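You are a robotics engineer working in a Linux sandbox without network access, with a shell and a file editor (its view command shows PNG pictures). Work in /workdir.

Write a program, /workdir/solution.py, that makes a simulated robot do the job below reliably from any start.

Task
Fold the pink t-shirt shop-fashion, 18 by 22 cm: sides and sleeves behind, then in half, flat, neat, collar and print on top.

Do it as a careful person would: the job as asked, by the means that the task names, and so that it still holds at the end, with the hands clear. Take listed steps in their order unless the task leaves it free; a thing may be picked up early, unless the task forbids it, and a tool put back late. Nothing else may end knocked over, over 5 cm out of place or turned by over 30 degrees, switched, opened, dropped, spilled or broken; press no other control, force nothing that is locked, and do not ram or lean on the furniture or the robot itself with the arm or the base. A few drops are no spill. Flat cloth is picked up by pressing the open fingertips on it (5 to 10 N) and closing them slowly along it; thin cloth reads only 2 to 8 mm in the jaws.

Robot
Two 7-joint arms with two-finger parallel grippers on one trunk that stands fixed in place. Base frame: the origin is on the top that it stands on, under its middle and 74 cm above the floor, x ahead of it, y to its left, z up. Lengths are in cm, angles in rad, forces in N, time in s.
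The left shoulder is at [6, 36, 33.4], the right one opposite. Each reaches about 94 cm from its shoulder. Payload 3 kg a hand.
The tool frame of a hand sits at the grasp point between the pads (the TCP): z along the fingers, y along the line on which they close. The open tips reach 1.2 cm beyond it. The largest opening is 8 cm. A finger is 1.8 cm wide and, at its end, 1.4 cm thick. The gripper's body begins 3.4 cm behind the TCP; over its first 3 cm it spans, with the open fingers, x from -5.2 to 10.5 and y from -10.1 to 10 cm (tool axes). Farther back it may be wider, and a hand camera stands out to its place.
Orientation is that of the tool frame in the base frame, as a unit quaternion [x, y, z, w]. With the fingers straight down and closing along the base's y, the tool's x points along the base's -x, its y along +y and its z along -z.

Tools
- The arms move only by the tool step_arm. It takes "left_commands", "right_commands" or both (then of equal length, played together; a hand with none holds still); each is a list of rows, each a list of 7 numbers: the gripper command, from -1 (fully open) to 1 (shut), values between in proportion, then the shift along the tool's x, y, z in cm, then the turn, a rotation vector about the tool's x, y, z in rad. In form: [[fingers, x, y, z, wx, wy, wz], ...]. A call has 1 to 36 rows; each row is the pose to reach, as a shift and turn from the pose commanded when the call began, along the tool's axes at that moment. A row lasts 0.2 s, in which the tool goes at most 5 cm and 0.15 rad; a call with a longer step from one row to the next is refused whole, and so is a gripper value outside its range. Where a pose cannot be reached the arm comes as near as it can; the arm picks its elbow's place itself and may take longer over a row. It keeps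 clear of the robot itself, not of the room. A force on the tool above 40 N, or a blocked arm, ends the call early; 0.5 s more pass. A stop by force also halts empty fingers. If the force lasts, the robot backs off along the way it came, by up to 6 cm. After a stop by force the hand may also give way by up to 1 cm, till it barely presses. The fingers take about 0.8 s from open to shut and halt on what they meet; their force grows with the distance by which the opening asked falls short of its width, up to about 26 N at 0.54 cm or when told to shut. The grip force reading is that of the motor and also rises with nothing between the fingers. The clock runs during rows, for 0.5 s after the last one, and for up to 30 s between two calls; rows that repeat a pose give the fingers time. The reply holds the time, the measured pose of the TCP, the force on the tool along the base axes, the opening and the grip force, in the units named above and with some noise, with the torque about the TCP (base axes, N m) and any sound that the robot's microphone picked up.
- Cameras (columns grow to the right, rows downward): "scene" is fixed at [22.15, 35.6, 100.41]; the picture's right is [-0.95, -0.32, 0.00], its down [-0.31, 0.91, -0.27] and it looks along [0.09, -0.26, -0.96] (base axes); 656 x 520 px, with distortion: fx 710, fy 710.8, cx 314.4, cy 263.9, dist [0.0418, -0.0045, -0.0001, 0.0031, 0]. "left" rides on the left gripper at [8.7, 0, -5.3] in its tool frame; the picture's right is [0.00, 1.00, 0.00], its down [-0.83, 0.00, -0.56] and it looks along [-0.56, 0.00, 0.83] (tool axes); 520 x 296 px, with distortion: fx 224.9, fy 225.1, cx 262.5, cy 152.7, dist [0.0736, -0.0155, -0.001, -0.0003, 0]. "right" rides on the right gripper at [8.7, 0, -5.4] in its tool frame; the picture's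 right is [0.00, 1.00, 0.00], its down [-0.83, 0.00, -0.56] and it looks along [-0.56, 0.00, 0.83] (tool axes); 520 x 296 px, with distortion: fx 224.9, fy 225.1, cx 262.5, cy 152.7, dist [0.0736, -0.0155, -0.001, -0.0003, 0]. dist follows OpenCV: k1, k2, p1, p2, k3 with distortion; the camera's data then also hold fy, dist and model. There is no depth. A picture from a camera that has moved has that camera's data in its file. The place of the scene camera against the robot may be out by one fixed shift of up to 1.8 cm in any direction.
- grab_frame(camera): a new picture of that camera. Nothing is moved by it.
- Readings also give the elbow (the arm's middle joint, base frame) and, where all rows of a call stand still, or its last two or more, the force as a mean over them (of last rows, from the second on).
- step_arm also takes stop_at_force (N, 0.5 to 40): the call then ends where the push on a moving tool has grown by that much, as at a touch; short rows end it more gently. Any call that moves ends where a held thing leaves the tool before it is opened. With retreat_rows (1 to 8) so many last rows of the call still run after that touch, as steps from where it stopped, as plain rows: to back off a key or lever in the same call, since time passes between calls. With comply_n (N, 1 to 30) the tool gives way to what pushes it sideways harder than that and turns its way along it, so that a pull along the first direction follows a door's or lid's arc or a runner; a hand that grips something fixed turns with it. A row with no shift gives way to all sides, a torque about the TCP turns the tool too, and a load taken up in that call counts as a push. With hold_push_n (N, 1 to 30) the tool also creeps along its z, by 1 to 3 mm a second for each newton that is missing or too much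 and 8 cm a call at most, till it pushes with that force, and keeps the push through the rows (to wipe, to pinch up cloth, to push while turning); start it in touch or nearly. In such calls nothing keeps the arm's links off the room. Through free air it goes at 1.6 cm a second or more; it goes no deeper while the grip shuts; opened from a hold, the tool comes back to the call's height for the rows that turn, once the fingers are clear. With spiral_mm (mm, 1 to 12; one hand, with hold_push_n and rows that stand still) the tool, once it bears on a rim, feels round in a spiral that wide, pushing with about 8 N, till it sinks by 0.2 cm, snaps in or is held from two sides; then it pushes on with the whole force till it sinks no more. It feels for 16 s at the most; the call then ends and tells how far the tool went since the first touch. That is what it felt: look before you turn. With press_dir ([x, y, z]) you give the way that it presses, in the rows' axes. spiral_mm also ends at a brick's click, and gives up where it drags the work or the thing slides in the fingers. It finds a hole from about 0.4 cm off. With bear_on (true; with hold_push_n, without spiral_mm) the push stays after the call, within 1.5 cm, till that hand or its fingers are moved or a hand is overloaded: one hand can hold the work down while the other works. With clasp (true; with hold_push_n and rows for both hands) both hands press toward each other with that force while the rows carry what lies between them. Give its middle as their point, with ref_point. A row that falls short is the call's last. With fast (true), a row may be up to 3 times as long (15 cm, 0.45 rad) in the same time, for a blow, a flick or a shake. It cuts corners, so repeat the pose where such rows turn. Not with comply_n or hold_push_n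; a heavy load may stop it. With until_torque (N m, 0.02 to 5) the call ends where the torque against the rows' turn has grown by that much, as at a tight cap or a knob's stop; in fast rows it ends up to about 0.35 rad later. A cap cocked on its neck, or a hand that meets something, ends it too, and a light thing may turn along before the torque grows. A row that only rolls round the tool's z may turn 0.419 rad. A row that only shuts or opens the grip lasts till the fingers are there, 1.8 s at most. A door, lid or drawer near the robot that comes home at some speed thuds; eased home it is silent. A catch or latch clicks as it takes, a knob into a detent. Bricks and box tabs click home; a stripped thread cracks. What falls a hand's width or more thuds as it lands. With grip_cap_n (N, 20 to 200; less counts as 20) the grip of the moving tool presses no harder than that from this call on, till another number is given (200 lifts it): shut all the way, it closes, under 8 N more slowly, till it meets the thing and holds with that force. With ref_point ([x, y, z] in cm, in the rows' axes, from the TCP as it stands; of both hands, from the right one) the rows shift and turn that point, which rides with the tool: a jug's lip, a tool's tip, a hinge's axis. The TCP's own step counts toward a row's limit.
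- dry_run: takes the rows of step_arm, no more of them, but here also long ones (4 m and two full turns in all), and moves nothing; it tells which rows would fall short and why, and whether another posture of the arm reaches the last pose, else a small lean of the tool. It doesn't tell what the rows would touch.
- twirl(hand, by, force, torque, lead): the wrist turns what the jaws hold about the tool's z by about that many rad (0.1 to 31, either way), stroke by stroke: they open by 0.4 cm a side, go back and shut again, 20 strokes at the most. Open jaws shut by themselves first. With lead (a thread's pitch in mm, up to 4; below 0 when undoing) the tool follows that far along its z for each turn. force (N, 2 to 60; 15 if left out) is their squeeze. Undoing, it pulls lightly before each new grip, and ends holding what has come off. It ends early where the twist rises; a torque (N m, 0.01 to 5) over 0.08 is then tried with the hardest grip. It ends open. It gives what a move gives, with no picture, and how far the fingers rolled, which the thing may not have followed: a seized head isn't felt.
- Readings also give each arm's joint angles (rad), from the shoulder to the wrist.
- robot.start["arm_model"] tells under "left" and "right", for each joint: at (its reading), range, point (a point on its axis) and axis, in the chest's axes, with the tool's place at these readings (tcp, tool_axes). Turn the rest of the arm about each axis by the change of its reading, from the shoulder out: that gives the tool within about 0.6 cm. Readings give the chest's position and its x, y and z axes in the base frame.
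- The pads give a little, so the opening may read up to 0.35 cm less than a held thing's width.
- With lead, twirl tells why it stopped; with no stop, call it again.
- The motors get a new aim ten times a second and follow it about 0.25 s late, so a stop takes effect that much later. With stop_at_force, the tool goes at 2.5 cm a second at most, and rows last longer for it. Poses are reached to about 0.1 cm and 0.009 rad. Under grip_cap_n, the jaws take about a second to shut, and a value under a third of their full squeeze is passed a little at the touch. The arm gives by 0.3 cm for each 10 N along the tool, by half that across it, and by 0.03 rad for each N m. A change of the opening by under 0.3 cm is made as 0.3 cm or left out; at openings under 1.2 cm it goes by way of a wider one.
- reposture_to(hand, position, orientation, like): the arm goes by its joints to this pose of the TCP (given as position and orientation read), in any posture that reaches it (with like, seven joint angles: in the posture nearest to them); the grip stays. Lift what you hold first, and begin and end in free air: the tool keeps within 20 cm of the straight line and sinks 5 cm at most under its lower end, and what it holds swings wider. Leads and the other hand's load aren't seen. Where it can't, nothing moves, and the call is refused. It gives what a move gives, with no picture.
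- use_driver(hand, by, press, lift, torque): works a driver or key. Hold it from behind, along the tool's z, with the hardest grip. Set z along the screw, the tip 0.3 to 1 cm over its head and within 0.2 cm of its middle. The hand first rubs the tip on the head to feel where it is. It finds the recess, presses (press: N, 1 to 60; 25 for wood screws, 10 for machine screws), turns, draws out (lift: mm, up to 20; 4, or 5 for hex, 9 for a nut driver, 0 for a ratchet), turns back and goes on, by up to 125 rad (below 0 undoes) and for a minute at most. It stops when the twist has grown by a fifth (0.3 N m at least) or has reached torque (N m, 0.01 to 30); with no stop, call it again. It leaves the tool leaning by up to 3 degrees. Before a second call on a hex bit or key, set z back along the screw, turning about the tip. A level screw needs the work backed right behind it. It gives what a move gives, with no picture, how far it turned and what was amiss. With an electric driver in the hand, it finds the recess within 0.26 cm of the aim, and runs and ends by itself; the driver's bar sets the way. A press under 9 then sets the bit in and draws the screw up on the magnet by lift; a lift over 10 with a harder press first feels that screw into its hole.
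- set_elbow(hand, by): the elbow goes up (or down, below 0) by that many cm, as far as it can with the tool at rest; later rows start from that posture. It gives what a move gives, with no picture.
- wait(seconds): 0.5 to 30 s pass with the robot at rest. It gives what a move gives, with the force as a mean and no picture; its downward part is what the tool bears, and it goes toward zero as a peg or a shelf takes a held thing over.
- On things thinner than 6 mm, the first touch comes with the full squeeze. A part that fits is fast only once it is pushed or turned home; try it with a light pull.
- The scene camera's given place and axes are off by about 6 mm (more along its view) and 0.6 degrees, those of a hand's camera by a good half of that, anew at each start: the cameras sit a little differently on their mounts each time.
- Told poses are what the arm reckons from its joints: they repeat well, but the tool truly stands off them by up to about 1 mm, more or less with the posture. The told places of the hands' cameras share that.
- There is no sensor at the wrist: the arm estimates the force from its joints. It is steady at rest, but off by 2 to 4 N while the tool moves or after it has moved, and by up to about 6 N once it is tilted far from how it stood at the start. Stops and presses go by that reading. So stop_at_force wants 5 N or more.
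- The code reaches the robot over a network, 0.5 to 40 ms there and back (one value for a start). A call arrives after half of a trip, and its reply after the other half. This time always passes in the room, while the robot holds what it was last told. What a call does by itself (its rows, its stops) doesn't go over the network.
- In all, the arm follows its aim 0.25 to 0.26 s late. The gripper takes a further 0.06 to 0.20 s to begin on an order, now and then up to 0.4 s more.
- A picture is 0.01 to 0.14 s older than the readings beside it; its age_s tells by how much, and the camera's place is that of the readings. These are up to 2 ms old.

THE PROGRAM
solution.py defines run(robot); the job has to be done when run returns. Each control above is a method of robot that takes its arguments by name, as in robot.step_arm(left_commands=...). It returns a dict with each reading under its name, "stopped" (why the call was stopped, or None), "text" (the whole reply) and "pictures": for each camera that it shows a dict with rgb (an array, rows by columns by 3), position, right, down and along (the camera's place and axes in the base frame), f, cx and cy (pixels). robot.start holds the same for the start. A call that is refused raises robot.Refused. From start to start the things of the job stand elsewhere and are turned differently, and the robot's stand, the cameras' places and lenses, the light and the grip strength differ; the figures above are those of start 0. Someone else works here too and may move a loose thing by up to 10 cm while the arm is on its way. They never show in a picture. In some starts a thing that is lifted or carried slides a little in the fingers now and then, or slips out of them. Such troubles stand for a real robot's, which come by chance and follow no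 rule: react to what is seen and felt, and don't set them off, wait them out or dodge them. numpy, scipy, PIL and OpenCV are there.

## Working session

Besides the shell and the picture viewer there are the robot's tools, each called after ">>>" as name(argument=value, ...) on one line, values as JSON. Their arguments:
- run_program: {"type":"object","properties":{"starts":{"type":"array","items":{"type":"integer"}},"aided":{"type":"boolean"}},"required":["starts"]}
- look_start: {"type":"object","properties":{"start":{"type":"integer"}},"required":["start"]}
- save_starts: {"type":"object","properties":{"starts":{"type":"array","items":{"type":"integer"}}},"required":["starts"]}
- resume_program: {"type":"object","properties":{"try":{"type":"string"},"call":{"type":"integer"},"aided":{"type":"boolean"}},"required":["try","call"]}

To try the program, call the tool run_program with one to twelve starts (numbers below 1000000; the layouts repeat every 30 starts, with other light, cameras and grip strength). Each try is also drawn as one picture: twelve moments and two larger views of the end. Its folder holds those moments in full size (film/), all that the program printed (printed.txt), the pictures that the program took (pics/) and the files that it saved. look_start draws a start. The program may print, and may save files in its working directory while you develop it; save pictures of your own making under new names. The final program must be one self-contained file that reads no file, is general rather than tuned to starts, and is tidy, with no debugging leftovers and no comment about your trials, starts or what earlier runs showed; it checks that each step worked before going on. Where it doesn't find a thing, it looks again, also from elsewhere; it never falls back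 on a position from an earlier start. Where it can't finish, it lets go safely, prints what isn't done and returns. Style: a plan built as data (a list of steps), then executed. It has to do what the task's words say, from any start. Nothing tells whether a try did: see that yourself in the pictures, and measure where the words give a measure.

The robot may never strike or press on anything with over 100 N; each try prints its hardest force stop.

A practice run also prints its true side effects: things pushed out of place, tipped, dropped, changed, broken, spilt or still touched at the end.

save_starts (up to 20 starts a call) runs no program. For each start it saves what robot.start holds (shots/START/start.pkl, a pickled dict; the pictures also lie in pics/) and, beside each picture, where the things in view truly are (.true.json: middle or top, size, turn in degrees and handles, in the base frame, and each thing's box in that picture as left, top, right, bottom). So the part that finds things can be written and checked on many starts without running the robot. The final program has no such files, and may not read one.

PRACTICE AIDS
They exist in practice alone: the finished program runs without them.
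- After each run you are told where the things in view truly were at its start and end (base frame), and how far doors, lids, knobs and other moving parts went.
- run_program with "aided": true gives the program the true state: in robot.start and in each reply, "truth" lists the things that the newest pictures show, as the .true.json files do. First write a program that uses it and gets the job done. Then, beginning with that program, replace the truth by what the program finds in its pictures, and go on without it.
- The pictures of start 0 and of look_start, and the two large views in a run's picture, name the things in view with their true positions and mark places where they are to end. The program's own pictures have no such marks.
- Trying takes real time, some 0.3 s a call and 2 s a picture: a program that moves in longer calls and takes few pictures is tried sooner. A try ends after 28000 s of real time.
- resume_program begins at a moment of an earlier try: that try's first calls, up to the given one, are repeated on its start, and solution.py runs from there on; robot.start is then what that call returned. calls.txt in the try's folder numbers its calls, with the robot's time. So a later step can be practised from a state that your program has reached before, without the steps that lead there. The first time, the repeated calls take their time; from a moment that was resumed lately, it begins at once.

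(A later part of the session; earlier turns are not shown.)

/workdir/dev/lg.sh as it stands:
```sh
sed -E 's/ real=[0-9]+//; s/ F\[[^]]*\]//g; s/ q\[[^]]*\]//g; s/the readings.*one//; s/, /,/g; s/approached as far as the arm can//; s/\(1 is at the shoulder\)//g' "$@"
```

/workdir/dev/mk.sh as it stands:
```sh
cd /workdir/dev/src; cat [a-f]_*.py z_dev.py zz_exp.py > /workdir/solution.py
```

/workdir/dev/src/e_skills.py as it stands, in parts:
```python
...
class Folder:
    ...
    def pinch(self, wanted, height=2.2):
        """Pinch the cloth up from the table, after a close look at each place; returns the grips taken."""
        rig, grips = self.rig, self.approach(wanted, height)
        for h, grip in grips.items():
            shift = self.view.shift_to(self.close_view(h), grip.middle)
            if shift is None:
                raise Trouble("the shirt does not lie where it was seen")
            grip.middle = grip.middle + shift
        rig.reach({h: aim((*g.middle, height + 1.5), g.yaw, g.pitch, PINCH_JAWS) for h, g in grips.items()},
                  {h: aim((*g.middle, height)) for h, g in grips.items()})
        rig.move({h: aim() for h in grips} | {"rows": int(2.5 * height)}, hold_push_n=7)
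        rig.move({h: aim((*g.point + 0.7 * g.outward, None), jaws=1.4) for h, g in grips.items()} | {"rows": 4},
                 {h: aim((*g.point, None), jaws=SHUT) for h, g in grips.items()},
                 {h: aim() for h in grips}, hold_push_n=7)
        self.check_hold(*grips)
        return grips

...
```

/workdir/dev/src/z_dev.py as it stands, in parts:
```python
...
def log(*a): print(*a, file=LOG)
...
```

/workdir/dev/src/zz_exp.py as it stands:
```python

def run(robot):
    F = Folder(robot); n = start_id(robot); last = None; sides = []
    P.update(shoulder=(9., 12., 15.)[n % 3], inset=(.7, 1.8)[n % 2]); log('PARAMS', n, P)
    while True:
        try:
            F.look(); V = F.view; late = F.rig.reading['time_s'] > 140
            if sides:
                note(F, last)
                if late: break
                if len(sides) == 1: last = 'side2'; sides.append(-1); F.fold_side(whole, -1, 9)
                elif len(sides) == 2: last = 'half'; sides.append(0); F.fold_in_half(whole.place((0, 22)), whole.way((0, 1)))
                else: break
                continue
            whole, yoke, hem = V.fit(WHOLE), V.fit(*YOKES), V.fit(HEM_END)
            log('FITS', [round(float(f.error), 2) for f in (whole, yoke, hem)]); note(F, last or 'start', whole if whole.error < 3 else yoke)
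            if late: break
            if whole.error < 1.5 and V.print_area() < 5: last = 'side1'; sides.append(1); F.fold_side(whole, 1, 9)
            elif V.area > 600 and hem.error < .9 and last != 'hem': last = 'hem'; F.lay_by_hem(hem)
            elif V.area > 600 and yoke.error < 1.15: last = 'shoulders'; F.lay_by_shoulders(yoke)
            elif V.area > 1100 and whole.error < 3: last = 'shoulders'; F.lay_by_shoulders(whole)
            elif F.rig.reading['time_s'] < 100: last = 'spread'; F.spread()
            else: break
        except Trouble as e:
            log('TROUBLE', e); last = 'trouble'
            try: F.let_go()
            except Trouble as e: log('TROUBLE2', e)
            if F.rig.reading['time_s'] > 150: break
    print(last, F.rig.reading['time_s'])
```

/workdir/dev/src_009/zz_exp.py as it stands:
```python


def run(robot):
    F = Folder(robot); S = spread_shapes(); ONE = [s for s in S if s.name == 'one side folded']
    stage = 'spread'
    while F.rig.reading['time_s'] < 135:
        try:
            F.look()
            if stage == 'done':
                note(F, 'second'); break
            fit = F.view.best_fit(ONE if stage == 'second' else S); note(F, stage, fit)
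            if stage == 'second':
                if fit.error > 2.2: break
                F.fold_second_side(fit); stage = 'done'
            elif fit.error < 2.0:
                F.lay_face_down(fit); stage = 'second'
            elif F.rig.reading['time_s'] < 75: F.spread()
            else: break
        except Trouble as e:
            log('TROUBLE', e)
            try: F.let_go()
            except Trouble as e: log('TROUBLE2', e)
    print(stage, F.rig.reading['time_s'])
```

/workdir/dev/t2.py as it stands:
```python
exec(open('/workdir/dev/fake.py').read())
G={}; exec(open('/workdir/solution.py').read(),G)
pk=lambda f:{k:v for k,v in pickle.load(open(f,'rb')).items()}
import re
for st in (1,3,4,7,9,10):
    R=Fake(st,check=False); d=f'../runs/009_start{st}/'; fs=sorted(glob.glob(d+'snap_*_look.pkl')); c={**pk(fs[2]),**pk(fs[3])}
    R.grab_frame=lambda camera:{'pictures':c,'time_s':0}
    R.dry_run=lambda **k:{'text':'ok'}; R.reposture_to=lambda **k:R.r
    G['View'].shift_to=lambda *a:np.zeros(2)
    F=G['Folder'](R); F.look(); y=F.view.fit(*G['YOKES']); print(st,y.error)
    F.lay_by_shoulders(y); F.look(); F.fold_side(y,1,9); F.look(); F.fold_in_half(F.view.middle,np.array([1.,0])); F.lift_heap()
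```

>>> run_program(starts=[1,2,3,4,5,6,7,8,9,10,11,12], aided=true)

```text
start 1: the program crashed; ended at 16 s after 12 calls; force stops 0; side effects: pink tee is still touched; picture: runs/012_start1/film.png
truly, at the start (base frame, cm): pink t-shirt middle [29.2, 36.5, 2.2], its own corners (two of the hem, then the upper outer ends) [[33.5, 32.9, 0.3], [28.5, 36.6, 0.2], [33.5, 42.1, 0.1], [20.7, 27.7, 0.2]], the middle of its top edge [24.1, 39.2, 0.2], 22% lying open
truly, at the end (base frame, cm): pink t-shirt middle [29.0, 34.5, 1.7], its own corners (two of the hem, then the upper outer ends) [[33.3, 30.8, 0.1], [28.4, 35.1, 0.1], [34.0, 41.4, 0.1], [20.5, 25.8, 0.2]], the middle of its top edge [23.8, 38.2, 0.4], 22% lying open
Traceback (most recent call last):
  File "solution.py", line 827, in run
    elif F.rig.reading['time_s'] < 100: last = 'spread'; F.spread()
                                                         ~~~~~~~~^^
  File "solution.py", line 636, in spread
    hand = OTHER[self.lift_heap()]
                 ~~~~~~~~~~~~~~^^
  File "solution.py", line 579, in lift_heap
    self.pinch({hand: Grip.at_edge(point, direction(bearing + 90), 0, bearing)}, height=4.0)
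    ~~~~~~~~~~^^^^^^^^^^^^^^^^^^^^^^^^^^^^^^^^^^^^^^^^^^^^^^^^^^^^^^^^^^^^^^^^^^^^^^^^^^^^^^
  File "solution.py", line 534, in pinch
    self.check_hold(*grips)
    ~~~~~~~~~~~~~~~^^^^^^^^
  File "solution.py", line 798, in check_hold
    r = self.rig.robot.grab_frame(camera=h); cv2.imwrite(f"hold_{r['time_s']:05.1f}_{name}_{h}.jpg", r['pictures'][h]['rgb'][:, :, ::-1])
                                                                 ~^^^^^^^^^^
KeyError: 'time_s'

start 2: the program crashed; ended at 18 s after 13 calls; force stops 0; side effects: pink tee is still touched; picture: runs/012_start2/film.png
truly, at the start (base frame, cm): pink t-shirt middle [32.2, 25.9, 2.2], its own corners (two of the hem, then the upper outer ends) [[33.6, 20.5, 0.3], [31.7, 26.4, 0.2], [38.9, 27.9, 0.1], [20.1, 23.7, 0.2]], the middle of its top edge [29.7, 31.1, 0.2], 22% lying open
truly, at the end (base frame, cm): pink t-shirt middle [32.2, 25.0, 1.9], its own corners (two of the hem, then the upper outer ends) [[32.7, 19.8, 0.1], [31.7, 26.2, 0.2], [39.2, 26.9, 0.1], [20.0, 24.0, 0.1]], the middle of its top edge [30.1, 30.9, 0.3], 22% lying open
Traceback (most recent call last):
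  File "solution.py", line 827, in run
    elif F.rig.reading['time_s'] < 100: last = 'spread'; F.spread()
                                                         ~~~~~~~~^^
  File "solution.py", line 636, in spread
    hand = OTHER[self.lift_heap()]
                 ~~~~~~~~~~~~~~^^
  File "solution.py", line 579, in lift_heap
    self.pinch({hand: Grip.at_edge(point, direction(bearing + 90), 0, bearing)}, height=4.0)
    ~~~~~~~~~~^^^^^^^^^^^^^^^^^^^^^^^^^^^^^^^^^^^^^^^^^^^^^^^^^^^^^^^^^^^^^^^^^^^^^^^^^^^^^^
  File "solution.py", line 534, in pinch
    self.check_hold(*grips)
    ~~~~~~~~~~~~~~~^^^^^^^^
  File "solution.py", line 798, in check_hold
    r = self.rig.robot.grab_frame(camera=h); cv2.imwrite(f"hold_{r['time_s']:05.1f}_{name}_{h}.jpg", r['pictures'][h]['rgb'][:, :, ::-1])
                                                                 ~^^^^^^^^^^
KeyError: 'time_s'

start 3: the program crashed; ended at 16 s after 12 calls; force stops 0; side effects: pink tee is still touched; picture: runs/012_start3/film.png
truly, at the start (base frame, cm): pink t-shirt middle [35.5, 28.7, 2.2], its own corners (two of the hem, then the upper outer ends) [[38.5, 24.0, 0.3], [34.9, 29.0, 0.2], [41.2, 32.8, 0.1], [24.7, 22.8, 0.2]], the middle of its top edge [31.4, 32.8, 0.2], 22% lying open; gear clock leaflet middle [60.4, 71.5, 9.3], turned -90.0 degrees
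truly, at the end (base frame, cm): pink t-shirt middle [35.2, 27.1, 1.8], its own corners (two of the hem, then the upper outer ends) [[38.0, 22.7, 0.1], [34.6, 28.1, 0.1], [41.6, 32.0, 0.1], [24.3, 21.7, 0.1]], the middle of its top edge [31.4, 32.4, 0.3], 22% lying open
Traceback (most recent call last):
  File "solution.py", line 827, in run
    elif F.rig.reading['time_s'] < 100: last = 'spread'; F.spread()
                                                         ~~~~~~~~^^
  File "solution.py", line 636, in spread
    hand = OTHER[self.lift_heap()]
                 ~~~~~~~~~~~~~~^^
  File "solution.py", line 579, in lift_heap
    self.pinch({hand: Grip.at_edge(point, direction(bearing + 90), 0, bearing)}, height=4.0)
    ~~~~~~~~~~^^^^^^^^^^^^^^^^^^^^^^^^^^^^^^^^^^^^^^^^^^^^^^^^^^^^^^^^^^^^^^^^^^^^^^^^^^^^^^
  File "solution.py", line 534, in pinch
    self.check_hold(*grips)
    ~~~~~~~~~~~~~~~^^^^^^^^
  File "solution.py", line 798, in check_hold
    r = self.rig.robot.grab_frame(camera=h); cv2.imwrite(f"hold_{r['time_s']:05.1f}_{name}_{h}.jpg", r['pictures'][h]['rgb'][:, :, ::-1])
                                                                 ~^^^^^^^^^^
KeyError: 'time_s'

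start 4: the program crashed; ended at 18 s after 13 calls; force stops 0; side effects: pink tee is still touched; picture: runs/012_start4/film.png
truly, at the start (base frame, cm): pink t-shirt middle [33.5, 23.7, 2.2], its own corners (two of the hem, then the upper outer ends) [[37.1, 19.4, 0.3], [32.9, 24.0, 0.2], [38.7, 28.5, 0.1], [23.5, 16.6, 0.2]], the middle of its top edge [29.0, 27.3, 0.2], 22% lying open; gear clock leaflet middle [60.3, 71.5, 9.3], turned -90.0 degrees
truly, at the end (base frame, cm): pink t-shirt middle [33.2, 22.7, 1.8], its own corners (two of the hem, then the upper outer ends) [[36.1, 18.5, 0.1], [32.6, 23.7, 0.2], [39.1, 27.8, 0.1], [23.1, 16.0, 0.2]], the middle of its top edge [29.0, 27.3, 0.2], 21% lying open
Traceback (most recent call last):
  File "solution.py", line 827, in run
    elif F.rig.reading['time_s'] < 100: last = 'spread'; F.spread()
                                                         ~~~~~~~~^^
  File "solution.py", line 636, in spread
    hand = OTHER[self.lift_heap()]
                 ~~~~~~~~~~~~~~^^
  File "solution.py", line 579, in lift_heap
    self.pinch({hand: Grip.at_edge(point, direction(bearing + 90), 0, bearing)}, height=4.0)
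    ~~~~~~~~~~^^^^^^^^^^^^^^^^^^^^^^^^^^^^^^^^^^^^^^^^^^^^^^^^^^^^^^^^^^^^^^^^^^^^^^^^^^^^^^
  File "solution.py", line 534, in pinch
    self.check_hold(*grips)
    ~~~~~~~~~~~~~~~^^^^^^^^
  File "solution.py", line 798, in check_hold
    r = self.rig.robot.grab_frame(camera=h); cv2.imwrite(f"hold_{r['time_s']:05.1f}_{name}_{h}.jpg", r['pictures'][h]['rgb'][:, :, ::-1])
                                                                 ~^^^^^^^^^^
KeyError: 'time_s'

start 5: the program crashed; ended at 18 s after 13 calls; force stops 0; side effects: pink tee is still touched; picture: runs/012_start5/film.png
truly, at the start (base frame, cm): pink t-shirt middle [25.8, 23.6, 2.2], its own corners (two of the hem, then the upper outer ends) [[28.3, 18.6, 0.3], [25.2, 24.0, 0.2], [31.9, 27.1, 0.1], [14.5, 18.8, 0.2]], the middle of its top edge [22.2, 28.1, 0.2], 22% lying open; gear clock leaflet middle [55.4, 71.5, 9.3], turned -90.0 degrees
truly, at the end (base frame, cm): pink t-shirt middle [25.3, 22.7, 1.7], its own corners (two of the hem, then the upper outer ends) [[27.4, 17.8, 0.2], [24.7, 23.6, 0.1], [32.2, 26.3, 0.1], [13.7, 18.8, 0.1]], the middle of its top edge [22.1, 28.0, 0.2], 22% lying open
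Traceback (most recent call last):
  File "solution.py", line 827, in run
    elif F.rig.reading['time_s'] < 100: last = 'spread'; F.spread()
                                                         ~~~~~~~~^^
  File "solution.py", line 636, in spread
    hand = OTHER[self.lift_heap()]
                 ~~~~~~~~~~~~~~^^
  File "solution.py", line 579, in lift_heap
    self.pinch({hand: Grip.at_edge(point, direction(bearing + 90), 0, bearing)}, height=4.0)
    ~~~~~~~~~~^^^^^^^^^^^^^^^^^^^^^^^^^^^^^^^^^^^^^^^^^^^^^^^^^^^^^^^^^^^^^^^^^^^^^^^^^^^^^^
  File "solution.py", line 534, in pinch
    self.check_hold(*grips)
    ~~~~~~~~~~~~~~~^^^^^^^^
  File "solution.py", line 798, in check_hold
    r = self.rig.robot.grab_frame(camera=h); cv2.imwrite(f"hold_{r['time_s']:05.1f}_{name}_{h}.jpg", r['pictures'][h]['rgb'][:, :, ::-1])
                                                                 ~^^^^^^^^^^
KeyError: 'time_s'

start 6: the program crashed; ended at 19 s after 13 calls; force stops 0; side effects: pink tee is still touched; picture: runs/012_start6/film.png
truly, at the start (base frame, cm): pink t-shirt middle [36.6, 26.9, 2.2], its own corners (two of the hem, then the upper outer ends) [[37.1, 21.4, 0.3], [36.2, 27.5, 0.2], [43.6, 27.9, 0.1], [24.3, 26.7, 0.2]], the middle of its top edge [34.9, 32.4, 0.2], 22% lying open; gear clock leaflet middle [60.3, 71.5, 9.3], turned -90.0 degrees
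truly, at the end (base frame, cm): pink t-shirt middle [36.6, 25.8, 1.7], its own corners (two of the hem, then the upper outer ends) [[36.4, 20.3, 0.1], [36.1, 27.0, 0.1], [43.8, 26.7, 0.1], [24.2, 26.9, 0.1]], the middle of its top edge [35.3, 32.0, 0.5], 22% lying open
Traceback (most recent call last):
  File "solution.py", line 827, in run
    elif F.rig.reading['time_s'] < 100: last = 'spread'; F.spread()
                                                         ~~~~~~~~^^
  File "solution.py", line 636, in spread
    hand = OTHER[self.lift_heap()]
                 ~~~~~~~~~~~~~~^^
  File "solution.py", line 579, in lift_heap
    self.pinch({hand: Grip.at_edge(point, direction(bearing + 90), 0, bearing)}, height=4.0)
    ~~~~~~~~~~^^^^^^^^^^^^^^^^^^^^^^^^^^^^^^^^^^^^^^^^^^^^^^^^^^^^^^^^^^^^^^^^^^^^^^^^^^^^^^
  File "solution.py", line 534, in pinch
    self.check_hold(*grips)
    ~~~~~~~~~~~~~~~^^^^^^^^
  File "solution.py", line 798, in check_hold
    r = self.rig.robot.grab_frame(camera=h); cv2.imwrite(f"hold_{r['time_s']:05.1f}_{name}_{h}.jpg", r['pictures'][h]['rgb'][:, :, ::-1])
                                                                 ~^^^^^^^^^^
KeyError: 'time_s'

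start 7: the program crashed; ended at 18 s after 13 calls; force stops 0; side effects: pink tee is still touched; picture: runs/012_start7/film.png
truly, at the start (base frame, cm): pink t-shirt middle [33.1, 37.7, 2.2], its own corners (two of the hem, then the upper outer ends) [[36.2, 33.0, 0.3], [32.4, 38.0, 0.2], [38.6, 41.9, 0.1], [22.4, 31.4, 0.1]], the middle of its top edge [28.9, 41.6, 0.2], 22% lying open; gear clock leaflet middle [60.3, 76.5, 9.3], turned -90.0 degrees
truly, at the end (base frame, cm): pink t-shirt middle [32.9, 35.4, 1.7], its own corners (two of the hem, then the upper outer ends) [[35.8, 30.6, 0.1], [32.4, 35.9, 0.1], [39.3, 40.6, 0.1], [22.2, 29.5, 0.2]], the middle of its top edge [28.8, 40.2, 0.4], 23% lying open
Traceback (most recent call last):
  File "solution.py", line 827, in run
    elif F.rig.reading['time_s'] < 100: last = 'spread'; F.spread()
                                                         ~~~~~~~~^^
  File "solution.py", line 636, in spread
    hand = OTHER[self.lift_heap()]
                 ~~~~~~~~~~~~~~^^
  File "solution.py", line 579, in lift_heap
    self.pinch({hand: Grip.at_edge(point, direction(bearing + 90), 0, bearing)}, height=4.0)
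    ~~~~~~~~~~^^^^^^^^^^^^^^^^^^^^^^^^^^^^^^^^^^^^^^^^^^^^^^^^^^^^^^^^^^^^^^^^^^^^^^^^^^^^^^
  File "solution.py", line 534, in pinch
    self.check_hold(*grips)
    ~~~~~~~~~~~~~~~^^^^^^^^
  File "solution.py", line 798, in check_hold
    r = self.rig.robot.grab_frame(camera=h); cv2.imwrite(f"hold_{r['time_s']:05.1f}_{name}_{h}.jpg", r['pictures'][h]['rgb'][:, :, ::-1])
                                                                 ~^^^^^^^^^^
KeyError: 'time_s'

start 8: the program crashed; ended at 21 s after 14 calls; force stops 0; side effects: pink tee is still touched; picture: runs/012_start8/film.png
truly, at the start (base frame, cm): pink t-shirt middle [29.0, 20.4, 2.2], its own corners (two of the hem, then the upper outer ends) [[30.4, 15.0, 0.3], [28.6, 20.9, 0.2], [35.8, 22.4, 0.1], [16.9, 18.3, 0.2]], the middle of its top edge [26.5, 25.6, 0.2], 22% lying open; gear clock leaflet middle [55.4, 71.5, 9.3], turned -90.0 degrees
truly, at the end (base frame, cm): pink t-shirt middle [28.6, 19.2, 1.8], its own corners (two of the hem, then the upper outer ends) [[29.4, 14.1, 0.1], [28.0, 20.4, 0.1], [35.8, 21.1, 0.1], [16.3, 18.3, 0.1]], the middle of its top edge [26.8, 25.4, 0.3], 22% lying open
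Traceback (most recent call last):
  File "solution.py", line 827, in run
    elif F.rig.reading['time_s'] < 100: last = 'spread'; F.spread()
                                                         ~~~~~~~~^^
  File "solution.py", line 636, in spread
    hand = OTHER[self.lift_heap()]
                 ~~~~~~~~~~~~~~^^
  File "solution.py", line 579, in lift_heap
    self.pinch({hand: Grip.at_edge(point, direction(bearing + 90), 0, bearing)}, height=4.0)
    ~~~~~~~~~~^^^^^^^^^^^^^^^^^^^^^^^^^^^^^^^^^^^^^^^^^^^^^^^^^^^^^^^^^^^^^^^^^^^^^^^^^^^^^^
  File "solution.py", line 534, in pinch
    self.check_hold(*grips)
    ~~~~~~~~~~~~~~~^^^^^^^^
  File "solution.py", line 798, in check_hold
    r = self.rig.robot.grab_frame(camera=h); cv2.imwrite(f"hold_{r['time_s']:05.1f}_{name}_{h}.jpg", r['pictures'][h]['rgb'][:, :, ::-1])
                                                                 ~^^^^^^^^^^
KeyError: 'time_s'

start 9: the program crashed; ended at 17 s after 12 calls; force stops 0; side effects: pink tee is still touched; picture: runs/012_start9/film.png
truly, at the start (base frame, cm): pink t-shirt middle [37.9, 26.1, 2.2], its own corners (two of the hem, then the upper outer ends) [[39.8, 20.8, 0.3], [37.4, 26.5, 0.2], [44.4, 28.8, 0.1], [26.1, 22.8, 0.1]], the middle of its top edge [34.9, 31.0, 0.2], 22% lying open; gear clock leaflet middle [60.4, 76.5, 9.3], turned -90.0 degrees
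truly, at the end (base frame, cm): pink t-shirt middle [37.8, 25.2, 1.8], its own corners (two of the hem, then the upper outer ends) [[39.5, 20.2, 0.1], [37.4, 26.3, 0.1], [44.7, 28.4, 0.1], [25.9, 22.5, 0.1]], the middle of its top edge [35.1, 30.8, 0.2], 22% lying open
Traceback (most recent call last):
  File "solution.py", line 827, in run
    elif F.rig.reading['time_s'] < 100: last = 'spread'; F.spread()
                                                         ~~~~~~~~^^
  File "solution.py", line 636, in spread
    hand = OTHER[self.lift_heap()]
                 ~~~~~~~~~~~~~~^^
  File "solution.py", line 579, in lift_heap
    self.pinch({hand: Grip.at_edge(point, direction(bearing + 90), 0, bearing)}, height=4.0)
    ~~~~~~~~~~^^^^^^^^^^^^^^^^^^^^^^^^^^^^^^^^^^^^^^^^^^^^^^^^^^^^^^^^^^^^^^^^^^^^^^^^^^^^^^
  File "solution.py", line 534, in pinch
    self.check_hold(*grips)
    ~~~~~~~~~~~~~~~^^^^^^^^
  File "solution.py", line 798, in check_hold
    r = self.rig.robot.grab_frame(camera=h); cv2.imwrite(f"hold_{r['time_s']:05.1f}_{name}_{h}.jpg", r['pictures'][h]['rgb'][:, :, ::-1])
                                                                 ~^^^^^^^^^^
KeyError: 'time_s'

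start 10: the program crashed; ended at 19 s after 13 calls; force stops 0; side effects: pink tee is still touched; picture: runs/012_start10/film.png
truly, at the start (base frame, cm): pink t-shirt middle [28.5, 25.3, 2.2], its own corners (two of the hem, then the upper outer ends) [[32.3, 21.3, 0.3], [27.8, 25.5, 0.2], [33.3, 30.4, 0.1], [19.0, 17.4, 0.1]], the middle of its top edge [23.7, 28.5, 0.2], 22% lying open; gear clock leaflet middle [55.3, 71.5, 9.3], turned -90.0 degrees
truly, at the end (base frame, cm): pink t-shirt middle [27.3, 23.2, 1.7], its own corners (two of the hem, then the upper outer ends) [[30.5, 18.5, 0.1], [26.5, 23.6, 0.1], [33.6, 29.3, 0.1], [16.9, 16.3, 0.1]], the middle of its top edge [22.8, 27.6, 0.4], 23% lying open
Traceback (most recent call last):
  File "solution.py", line 827, in run
    elif F.rig.reading['time_s'] < 100: last = 'spread'; F.spread()
                                                         ~~~~~~~~^^
  File "solution.py", line 636, in spread
    hand = OTHER[self.lift_heap()]
                 ~~~~~~~~~~~~~~^^
  File "solution.py", line 579, in lift_heap
    self.pinch({hand: Grip.at_edge(point, direction(bearing + 90), 0, bearing)}, height=4.0)
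    ~~~~~~~~~~^^^^^^^^^^^^^^^^^^^^^^^^^^^^^^^^^^^^^^^^^^^^^^^^^^^^^^^^^^^^^^^^^^^^^^^^^^^^^^
  File "solution.py", line 534, in pinch
    self.check_hold(*grips)
    ~~~~~~~~~~~~~~~^^^^^^^^
  File "solution.py", line 798, in check_hold
    r = self.rig.robot.grab_frame(camera=h); cv2.imwrite(f"hold_{r['time_s']:05.1f}_{name}_{h}.jpg", r['pictures'][h]['rgb'][:, :, ::-1])
                                                                 ~^^^^^^^^^^
KeyError: 'time_s'

start 11: the program crashed; ended at 18 s after 13 calls; force stops 0; side effects: pink tee is still touched; picture: runs/012_start11/film.png
truly, at the start (base frame, cm): pink t-shirt middle [35.2, 29.7, 2.2], its own corners (two of the hem, then the upper outer ends) [[38.1, 25.0, 0.3], [34.6, 30.1, 0.2], [40.9, 33.8, 0.1], [24.3, 23.9, 0.2]], the middle of its top edge [31.1, 33.8, 0.2], 22% lying open; gear clock leaflet middle [60.3, 71.5, 9.3], turned -90.0 degrees
truly, at the end (base frame, cm): pink t-shirt middle [34.7, 27.5, 1.7], its own corners (two of the hem, then the upper outer ends) [[37.4, 22.5, 0.1], [34.0, 28.0, 0.1], [41.4, 32.3, 0.1], [23.6, 22.1, 0.1]], the middle of its top edge [30.8, 32.5, 0.4], 22% lying open
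Traceback (most recent call last):
  File "solution.py", line 827, in run
    elif F.rig.reading['time_s'] < 100: last = 'spread'; F.spread()
                                                         ~~~~~~~~^^
  File "solution.py", line 636, in spread
    hand = OTHER[self.lift_heap()]
                 ~~~~~~~~~~~~~~^^
  File "solution.py", line 579, in lift_heap
    self.pinch({hand: Grip.at_edge(point, direction(bearing + 90), 0, bearing)}, height=4.0)
    ~~~~~~~~~~^^^^^^^^^^^^^^^^^^^^^^^^^^^^^^^^^^^^^^^^^^^^^^^^^^^^^^^^^^^^^^^^^^^^^^^^^^^^^^
  File "solution.py", line 534, in pinch
    self.check_hold(*grips)
    ~~~~~~~~~~~~~~~^^^^^^^^
  File "solution.py", line 798, in check_hold
    r = self.rig.robot.grab_frame(camera=h); cv2.imwrite(f"hold_{r['time_s']:05.1f}_{name}_{h}.jpg", r['pictures'][h]['rgb'][:, :, ::-1])
                                                                 ~^^^^^^^^^^
KeyError: 'time_s'

start 12: the program crashed; ended at 19 s after 13 calls; force stops 0; side effects: pink tee is still touched; picture: runs/012_start12/film.png
truly, at the start (base frame, cm): pink t-shirt middle [30.8, 43.1, 2.2], its own corners (two of the hem, then the upper outer ends) [[32.4, 37.8, 0.3], [30.3, 43.6, 0.2], [37.4, 45.5, 0.1], [18.8, 40.4, 0.2]], the middle of its top edge [28.0, 48.2, 0.2], 22% lying open; gear clock leaflet middle [60.3, 86.5, 9.3], turned -90.0 degrees
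truly, at the end (base frame, cm): pink t-shirt middle [30.9, 39.9, 1.7], its own corners (two of the hem, then the upper outer ends) [[32.9, 34.5, 0.1], [30.7, 40.5, 0.1], [38.3, 43.1, 0.1], [19.1, 37.0, 0.1]], the middle of its top edge [28.2, 45.4, 0.2], 22% lying open
Traceback (most recent call last):
  File "solution.py", line 827, in run
    elif F.rig.reading['time_s'] < 100: last = 'spread'; F.spread()
                                                         ~~~~~~~~^^
  File "solution.py", line 636, in spread
    hand = OTHER[self.lift_heap()]
                 ~~~~~~~~~~~~~~^^
  File "solution.py", line 579, in lift_heap
    self.pinch({hand: Grip.at_edge(point, direction(bearing + 90), 0, bearing)}, height=4.0)
    ~~~~~~~~~~^^^^^^^^^^^^^^^^^^^^^^^^^^^^^^^^^^^^^^^^^^^^^^^^^^^^^^^^^^^^^^^^^^^^^^^^^^^^^^
  File "solution.py", line 534, in pinch
    self.check_hold(*grips)
    ~~~~~~~~~~~~~~~^^^^^^^^
  File "solution.py", line 798, in check_hold
    r = self.rig.robot.grab_frame(camera=h); cv2.imwrite(f"hold_{r['time_s']:05.1f}_{name}_{h}.jpg", r['pictures'][h]['rgb'][:, :, ::-1])
                                                                 ~^^^^^^^^^^
KeyError: 'time_s'
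```

```bash
cd /workdir; sed -i "s/hold_{r\['time_s'\]:05.1f}/hold_{self.rig.reading['time_s']:05.1f}/" dev/src/z_dev.py; python - <<'E'
s=open('/workdir/dev/src/zz_exp.py').read().replace('def run(robot):','def experiment(robot):')
open('/workdir/dev/src/zz_exp.py','w').write(s)
s=open('/workdir/dev/src/z_dev.py').read()
s+='''def run(robot):
    try: experiment(robot)
    except Exception as e: log('CRASH', traceback.format_exc()); print('CRASH', repr(e)[:80])
'''
open('/workdir/dev/src/z_dev.py','w').write(s)
E
sh dev/mk.sh; sed -E 's/\| r .*//; s/ real=[0-9]+//' runs/012_start1/log.txt | cut -c1-200; for s in 1 2 3 4 5 6 7 8 9 10 11 12; do tail -n1 runs/012_start$s/log.txt | sed -E 's/\| r .*//; s/ q\[.*//'; done; python -c "
import pickle;print(pickle.load(open('/workdir/runs/012_start1/snap_000_look.pkl','rb'))['truth'])"
```

```text
PARAMS 1 {'inset': 1.8, 'plough': 3.5, 'shoulder': 12.0, 'tip': 0.0, 'drop': 3.0}
[look] t=3.6   | l [40.9, 14.4, 48.7, 0.0, -23.0, 0.4] F[0.1, -2.3, -3.1] o7.99 g0.1 q[-0.0, -0.3, 0.4, 1.9, 0.2, 1.9, 0.4] 
FITS [11.66, 5.48, 5.3]
LOOK start area 333 print 0.0 wall 66.5 5.48 ([[33.5, 32.9, 0.3], [28.5, 36.6, 0.2], [33.5, 42.1, 0.1], [20.7, 27.7, 0.2]], [24.1, 39.2, 0.2], 0.22, 6.5)
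[lift_heap] t=7.9   | l [34.2, 35.8, 32.6, 0.1, -34.6, -0.7] F[-1.4, -1.3, -1.6] o7.99 g0.1 q[-0.2, -0.4, 0.2, 2.5, 0.0, 1.7, -0.1] 
can True ('l', [32.2, 32.5, 4.0, -7.6, -20.0])
[approach] t=9.9   | l [37.6, 32.0, 13.6, -7.6, -29.3, -1.2] F[-1.0, -0.3, -1.5] o7.99 g0.0 q[-0.1, -0.0, 0.2, 2.6, 0.0, 1.0, -0.0] 
shift [32.2, 32.5] [0.   0.25]
[pinch] t=11.3   | l [32.3, 32.9, 4.0, -7.7, -20.1, 0.1] F[-0.5, -1.5, -0.3] o3.77 g0.0 q[-0.1, 0.1, 0.2, 2.9, -0.1, 0.5, 0.1] 
[pinch] t=13.8   | l [31.8, 32.9, 2.6, -7.9, -19.9, 0.5] F[0.9, -3.9, 5.1] o3.74 g0.0 q[-0.1, 0.2, 0.2, 2.9, -0.1, 0.4, 0.1] 
[pinch] t=15.6   | l [31.9, 30.9, 2.5, -7.9, -19.6, 0.6] F[-0.3, 0.8, 7.2] o0.68 g13.7 q[-0.1, 0.2, 0.2, 2.9, -0.1, 0.4, 0.1] 
[pinch] t=15.6 real=82   | l [31.9, 30.9, 2.5, -7.9, -19.6, 0.6] F[-0.3, 0.8, 7.2] o0.68 g13.7
[pinch] t=18.1 real=77   | l [37.3, 20.7, 2.9, -22.0, 0.1, 0.1] F[0.6, 3.6, 4.0] o0.43 g24.6
[pinch] t=16.1 real=80   | l [37.4, 22.3, 2.9, -20.1, 0.0, -0.1] F[1.6, 1.8, 3.2] o0.65 g13.7
[pinch] t=18.2 real=81   | l [35.8, 17.3, 2.5, -28.2, 0.4, 0.4] F[0.0, -0.8, 4.5] o0.2 g33.7
[pinch] t=18.4 real=79   | l [29.2, 20.0, 2.8, -30.7, -10.1, -0.0] F[0.7, 1.4, 3.6] o0.78 g16.0
[pinch] t=19.1 real=86   | l [40.4, 21.7, 2.4, -19.3, 0.1, 0.1] F[1.3, 0.8, 4.2] o0.45 g30.8
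[pinch] t=18.3 real=92   | l [34.5, 31.2, 2.5, -5.8, -10.0, 0.2] F[0.1, 1.3, 5.5] o0.26 g12.0
[pinch] t=20.7 real=87   | l [32.5, 15.4, 2.5, -33.8, 0.1, 0.1] F[0.7, 1.0, 4.1] o0.81 g11.7
[pinch] t=16.6 real=76   | l [37.9, 19.3, 2.8, -24.7, -0.1, -0.1] F[-0.1, 0.7, 2.8] o0.0 g30.4
[pinch] t=18.7 real=76   | l [30.5, 19.7, 2.4, -29.9, -9.8, 0.3] F[-0.7, 1.7, 6.6] o0.5 g2.8
[pinch] t=18.1 real=86   | l [36.7, 23.2, 2.5, -19.3, 0.2, 0.2] F[1.2, 2.0, 6.3] o0.43 g34.6
[pinch] t=18.7 real=101   | l [31.0, 36.2, 2.6, 4.7, -19.9, 0.4] F[0.0, 2.7, 7.6] o0.2 g35.5
{'name': 'pink t-shirt', 'centre': [29.2, 36.5, 2.2], 'corners': [[21.0, 26.6, 0.5], [35.4, 27.2, 1.5], [37.7, 40.8, 1.7], [21.9, 44.9, 1.0]], 'top_z': 6.5, 'own_corners': [[33.5, 32.9, 0.3], [28.5, 36.6, 0.2], [33.5, 42.1, 0.1], [20.7, 27.7, 0.2]], 'lies_open': 0.22, 'neck': [24.1, 39.2, 0.2]}
```

```bash
cd /workdir; sed -i 's/height=4.0)/height=3.3)/; s/hold_push_n=7/hold_push_n=8/' dev/src/e_skills.py; sh dev/mk.sh; cd dev; python t2.py >/dev/null; rm -f snap_* hold_* top_*
```

```text
(no output)
```

>>> run_program(starts=[1,2,3,4,5,6,7,8,9,10,11,12], aided=true)

```text
start 1: the program ran to its end; ended at 156 s after 101 calls; force stops 0; side effects: none; picture: runs/013_start1/film.png
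truly, at the start (base frame, cm): pink t-shirt middle [29.2, 36.5, 2.2], its own corners (two of the hem, then the upper outer ends) [[33.5, 32.9, 0.3], [28.5, 36.6, 0.2], [33.5, 42.1, 0.1], [20.7, 27.7, 0.2]], the middle of its top edge [24.1, 39.2, 0.2], 22% lying open
truly, at the end (base frame, cm): pink t-shirt middle [37.8, -2.7, 0.6], its own corners (two of the hem, then the upper outer ends) [[16.2, -17.5, 0.3], [16.1, 3.5, 1.5], [49.1, 0.7, 1.4], [46.9, -23.1, 0.1]], the middle of its top edge [56.4, 0.2, 0.2], 71% lying open
side1 156.2

start 2: the program ran to its end; ended at 143 s after 86 calls; force stops 2, the hardest at 40 N; side effects: none; picture: runs/013_start2/film.png
truly, at the start (base frame, cm): pink t-shirt middle [32.2, 25.9, 2.2], its own corners (two of the hem, then the upper outer ends) [[33.6, 20.5, 0.3], [31.7, 26.4, 0.2], [38.9, 27.9, 0.1], [20.1, 23.7, 0.2]], the middle of its top edge [29.7, 31.1, 0.2], 22% lying open
truly, at the end (base frame, cm): pink t-shirt middle [43.1, 0.1, 0.3], its own corners (two of the hem, then the upper outer ends) [[20.2, -14.2, 1.2], [20.7, 16.6, 1.0], [54.3, 23.9, 1.0], [53.7, -24.6, 0.5]], the middle of its top edge [62.7, -0.7, 0.2], 98% lying open
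shoulders 142.5

start 3: the program ran to its end; ended at 168 s after 137 calls; force stops 2, the hardest at 40 N; side effects: none; picture: runs/013_start3/film.png
truly, at the start (base frame, cm): pink t-shirt middle [35.5, 28.7, 2.2], its own corners (two of the hem, then the upper outer ends) [[38.5, 24.0, 0.3], [34.9, 29.0, 0.2], [41.2, 32.8, 0.1], [24.7, 22.8, 0.2]], the middle of its top edge [31.4, 32.8, 0.2], 22% lying open; gear clock leaflet middle [60.4, 71.5, 9.3], turned -90.0 degrees
truly, at the end (base frame, cm): pink t-shirt middle [43.7, -0.1, 0.5], its own corners (two of the hem, then the upper outer ends) [[20.9, -14.7, 0.7], [21.4, 16.4, 0.5], [54.8, 14.8, 0.1], [51.9, -18.6, 0.1]], the middle of its top edge [63.5, -0.9, 0.2], 91% lying open
hem 168.3

start 4: the program ran to its end; ended at 152 s after 99 calls; force stops 1, the hardest at 40 N; side effects: none; picture: runs/013_start4/film.png
truly, at the start (base frame, cm): pink t-shirt middle [33.5, 23.7, 2.2], its own corners (two of the hem, then the upper outer ends) [[37.1, 19.4, 0.3], [32.9, 24.0, 0.2], [38.7, 28.5, 0.1], [23.5, 16.6, 0.2]], the middle of its top edge [29.0, 27.3, 0.2], 22% lying open; gear clock leaflet middle [60.3, 71.5, 9.3], turned -90.0 degrees
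truly, at the end (base frame, cm): pink t-shirt middle [43.9, -0.3, 0.5], its own corners (two of the hem, then the upper outer ends) [[21.6, -14.9, 0.3], [21.3, 15.9, 0.9], [51.0, 16.2, 0.1], [53.5, -14.9, 0.2]], the middle of its top edge [63.8, -0.9, 0.2], 91% lying open
hem 151.7

start 5: the program ran to its end; ended at 170 s after 117 calls; force stops 1, the hardest at 40 N; side effects: none; picture: runs/013_start5/film.png
truly, at the start (base frame, cm): pink t-shirt middle [25.8, 23.6, 2.2], its own corners (two of the hem, then the upper outer ends) [[28.3, 18.6, 0.3], [25.2, 24.0, 0.2], [31.9, 27.1, 0.1], [14.5, 18.8, 0.2]], the middle of its top edge [22.2, 28.1, 0.2], 22% lying open; gear clock leaflet middle [55.4, 71.5, 9.3], turned -90.0 degrees
truly, at the end (base frame, cm): pink t-shirt middle [24.4, 0.0, 1.5], its own corners (two of the hem, then the upper outer ends) [[15.4, -5.1, 0.6], [15.7, 2.2, 1.5], [21.6, -2.2, 1.1], [22.6, -1.8, 0.4]], the middle of its top edge [17.2, 0.2, 3.1], 25% lying open
half 169.6

start 6: the program ran to its end; ended at 158 s after 113 calls; force stops 0; side effects: none; picture: runs/013_start6/film.png
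truly, at the start (base frame, cm): pink t-shirt middle [36.6, 26.9, 2.2], its own corners (two of the hem, then the upper outer ends) [[37.1, 21.4, 0.3], [36.2, 27.5, 0.2], [43.6, 27.9, 0.1], [24.3, 26.7, 0.2]], the middle of its top edge [34.9, 32.4, 0.2], 22% lying open; gear clock leaflet middle [60.3, 71.5, 9.3], turned -90.0 degrees
truly, at the end (base frame, cm): pink t-shirt middle [29.8, 1.2, 1.4], its own corners (two of the hem, then the upper outer ends) [[21.6, -1.7, 0.8], [20.8, 5.7, 1.2], [31.6, 0.2, 0.5], [27.5, 3.2, 0.5]], the middle of its top edge [17.9, 2.6, 0.8], 28% lying open
half 158.3

start 7: the program ran to its end; ended at 141 s after 85 calls; force stops 3, the hardest at 40 N; side effects: none; picture: runs/013_start7/film.png
truly, at the start (base frame, cm): pink t-shirt middle [33.1, 37.7, 2.2], its own corners (two of the hem, then the upper outer ends) [[36.2, 33.0, 0.3], [32.4, 38.0, 0.2], [38.6, 41.9, 0.1], [22.4, 31.4, 0.1]], the middle of its top edge [28.9, 41.6, 0.2], 22% lying open; gear clock leaflet middle [60.3, 76.5, 9.3], turned -90.0 degrees
truly, at the end (base frame, cm): pink t-shirt middle [43.0, 0.4, 0.6], its own corners (two of the hem, then the upper outer ends) [[20.9, -13.4, 1.2], [20.4, 16.5, 1.2], [49.6, 19.1, 0.1], [52.0, -17.8, 0.7]], the middle of its top edge [62.1, 0.1, 0.2], 87% lying open
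shoulders 140.9

start 8: the program ran to its end; ended at 147 s after 98 calls; force stops 0; side effects: none; picture: runs/013_start8/film.png
truly, at the start (base frame, cm): pink t-shirt middle [29.0, 20.4, 2.2], its own corners (two of the hem, then the upper outer ends) [[30.4, 15.0, 0.3], [28.6, 20.9, 0.2], [35.8, 22.4, 0.1], [16.9, 18.3, 0.2]], the middle of its top edge [26.5, 25.6, 0.2], 22% lying open; gear clock leaflet middle [55.4, 71.5, 9.3], turned -90.0 degrees
truly, at the end (base frame, cm): pink t-shirt middle [35.4, 0.0, 0.7], its own corners (two of the hem, then the upper outer ends) [[15.4, -3.8, 2.3], [13.8, 4.0, 1.7], [44.3, -1.4, 1.9], [44.9, 3.8, 2.2]], the middle of its top edge [54.3, 0.3, 0.2], 52% lying open
trouble 147.3

start 9: the program ran to its end; ended at 103 s after 70 calls; force stops 0; side effects: none; picture: runs/013_start9/film.png
truly, at the start (base frame, cm): pink t-shirt middle [37.9, 26.1, 2.2], its own corners (two of the hem, then the upper outer ends) [[39.8, 20.8, 0.3], [37.4, 26.5, 0.2], [44.4, 28.8, 0.1], [26.1, 22.8, 0.1]], the middle of its top edge [34.9, 31.0, 0.2], 22% lying open; gear clock leaflet middle [60.4, 76.5, 9.3], turned -90.0 degrees
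truly, at the end (base frame, cm): pink t-shirt middle [43.1, -1.3, 0.7], its own corners (two of the hem, then the upper outer ends) [[23.5, -17.9, 0.2], [23.6, 9.7, 1.1], [48.7, 19.9, 0.5], [46.1, -8.6, 1.5]], the middle of its top edge [59.4, 0.6, 2.2], 79% lying open
shoulders 103.2

start 10: the program ran to its end; ended at 148 s after 98 calls; force stops 2, the hardest at 40 N; side effects: none; picture: runs/013_start10/film.png
truly, at the start (base frame, cm): pink t-shirt middle [28.5, 25.3, 2.2], its own corners (two of the hem, then the upper outer ends) [[32.3, 21.3, 0.3], [27.8, 25.5, 0.2], [33.3, 30.4, 0.1], [19.0, 17.4, 0.1]], the middle of its top edge [23.7, 28.5, 0.2], 22% lying open; gear clock leaflet middle [55.3, 71.5, 9.3], turned -90.0 degrees
truly, at the end (base frame, cm): pink t-shirt middle [38.0, 1.6, 0.6], its own corners (two of the hem, then the upper outer ends) [[17.0, -13.1, 1.2], [16.3, 12.4, 0.2], [45.7, 11.9, 0.1], [47.7, -17.5, 0.1]], the middle of its top edge [57.8, 3.2, 0.2], 85% lying open
shoulders 148.0

start 11: the program ran to its end; ended at 148 s after 106 calls; force stops 0; side effects: none; picture: runs/013_start11/film.png
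truly, at the start (base frame, cm): pink t-shirt middle [35.2, 29.7, 2.2], its own corners (two of the hem, then the upper outer ends) [[38.1, 25.0, 0.3], [34.6, 30.1, 0.2], [40.9, 33.8, 0.1], [24.3, 23.9, 0.2]], the middle of its top edge [31.1, 33.8, 0.2], 22% lying open; gear clock leaflet middle [60.3, 71.5, 9.3], turned -90.0 degrees
truly, at the end (base frame, cm): pink t-shirt middle [30.2, 0.1, 1.4], its own corners (two of the hem, then the upper outer ends) [[20.2, -9.4, 0.6], [19.9, 3.0, 1.2], [29.6, -1.3, 1.7], [29.6, -1.4, 0.5]], the middle of its top edge [23.6, -0.1, 2.8], 26% lying open
half 148.3

start 12: the program ran to its end; ended at 155 s after 99 calls; force stops 0; side effects: none; picture: runs/013_start12/film.png
truly, at the start (base frame, cm): pink t-shirt middle [30.8, 43.1, 2.2], its own corners (two of the hem, then the upper outer ends) [[32.4, 37.8, 0.3], [30.3, 43.6, 0.2], [37.4, 45.5, 0.1], [18.8, 40.4, 0.2]], the middle of its top edge [28.0, 48.2, 0.2], 22% lying open; gear clock leaflet middle [60.3, 86.5, 9.3], turned -90.0 degrees
truly, at the end (base frame, cm): pink t-shirt middle [42.9, 0.4, 0.5], its own corners (two of the hem, then the upper outer ends) [[20.1, -13.8, 0.2], [20.7, 16.9, 1.1], [52.8, 14.7, 0.1], [53.7, -16.9, 0.1]], the middle of its top edge [62.5, -0.6, 0.2], 90% lying open
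trouble 154.6
```

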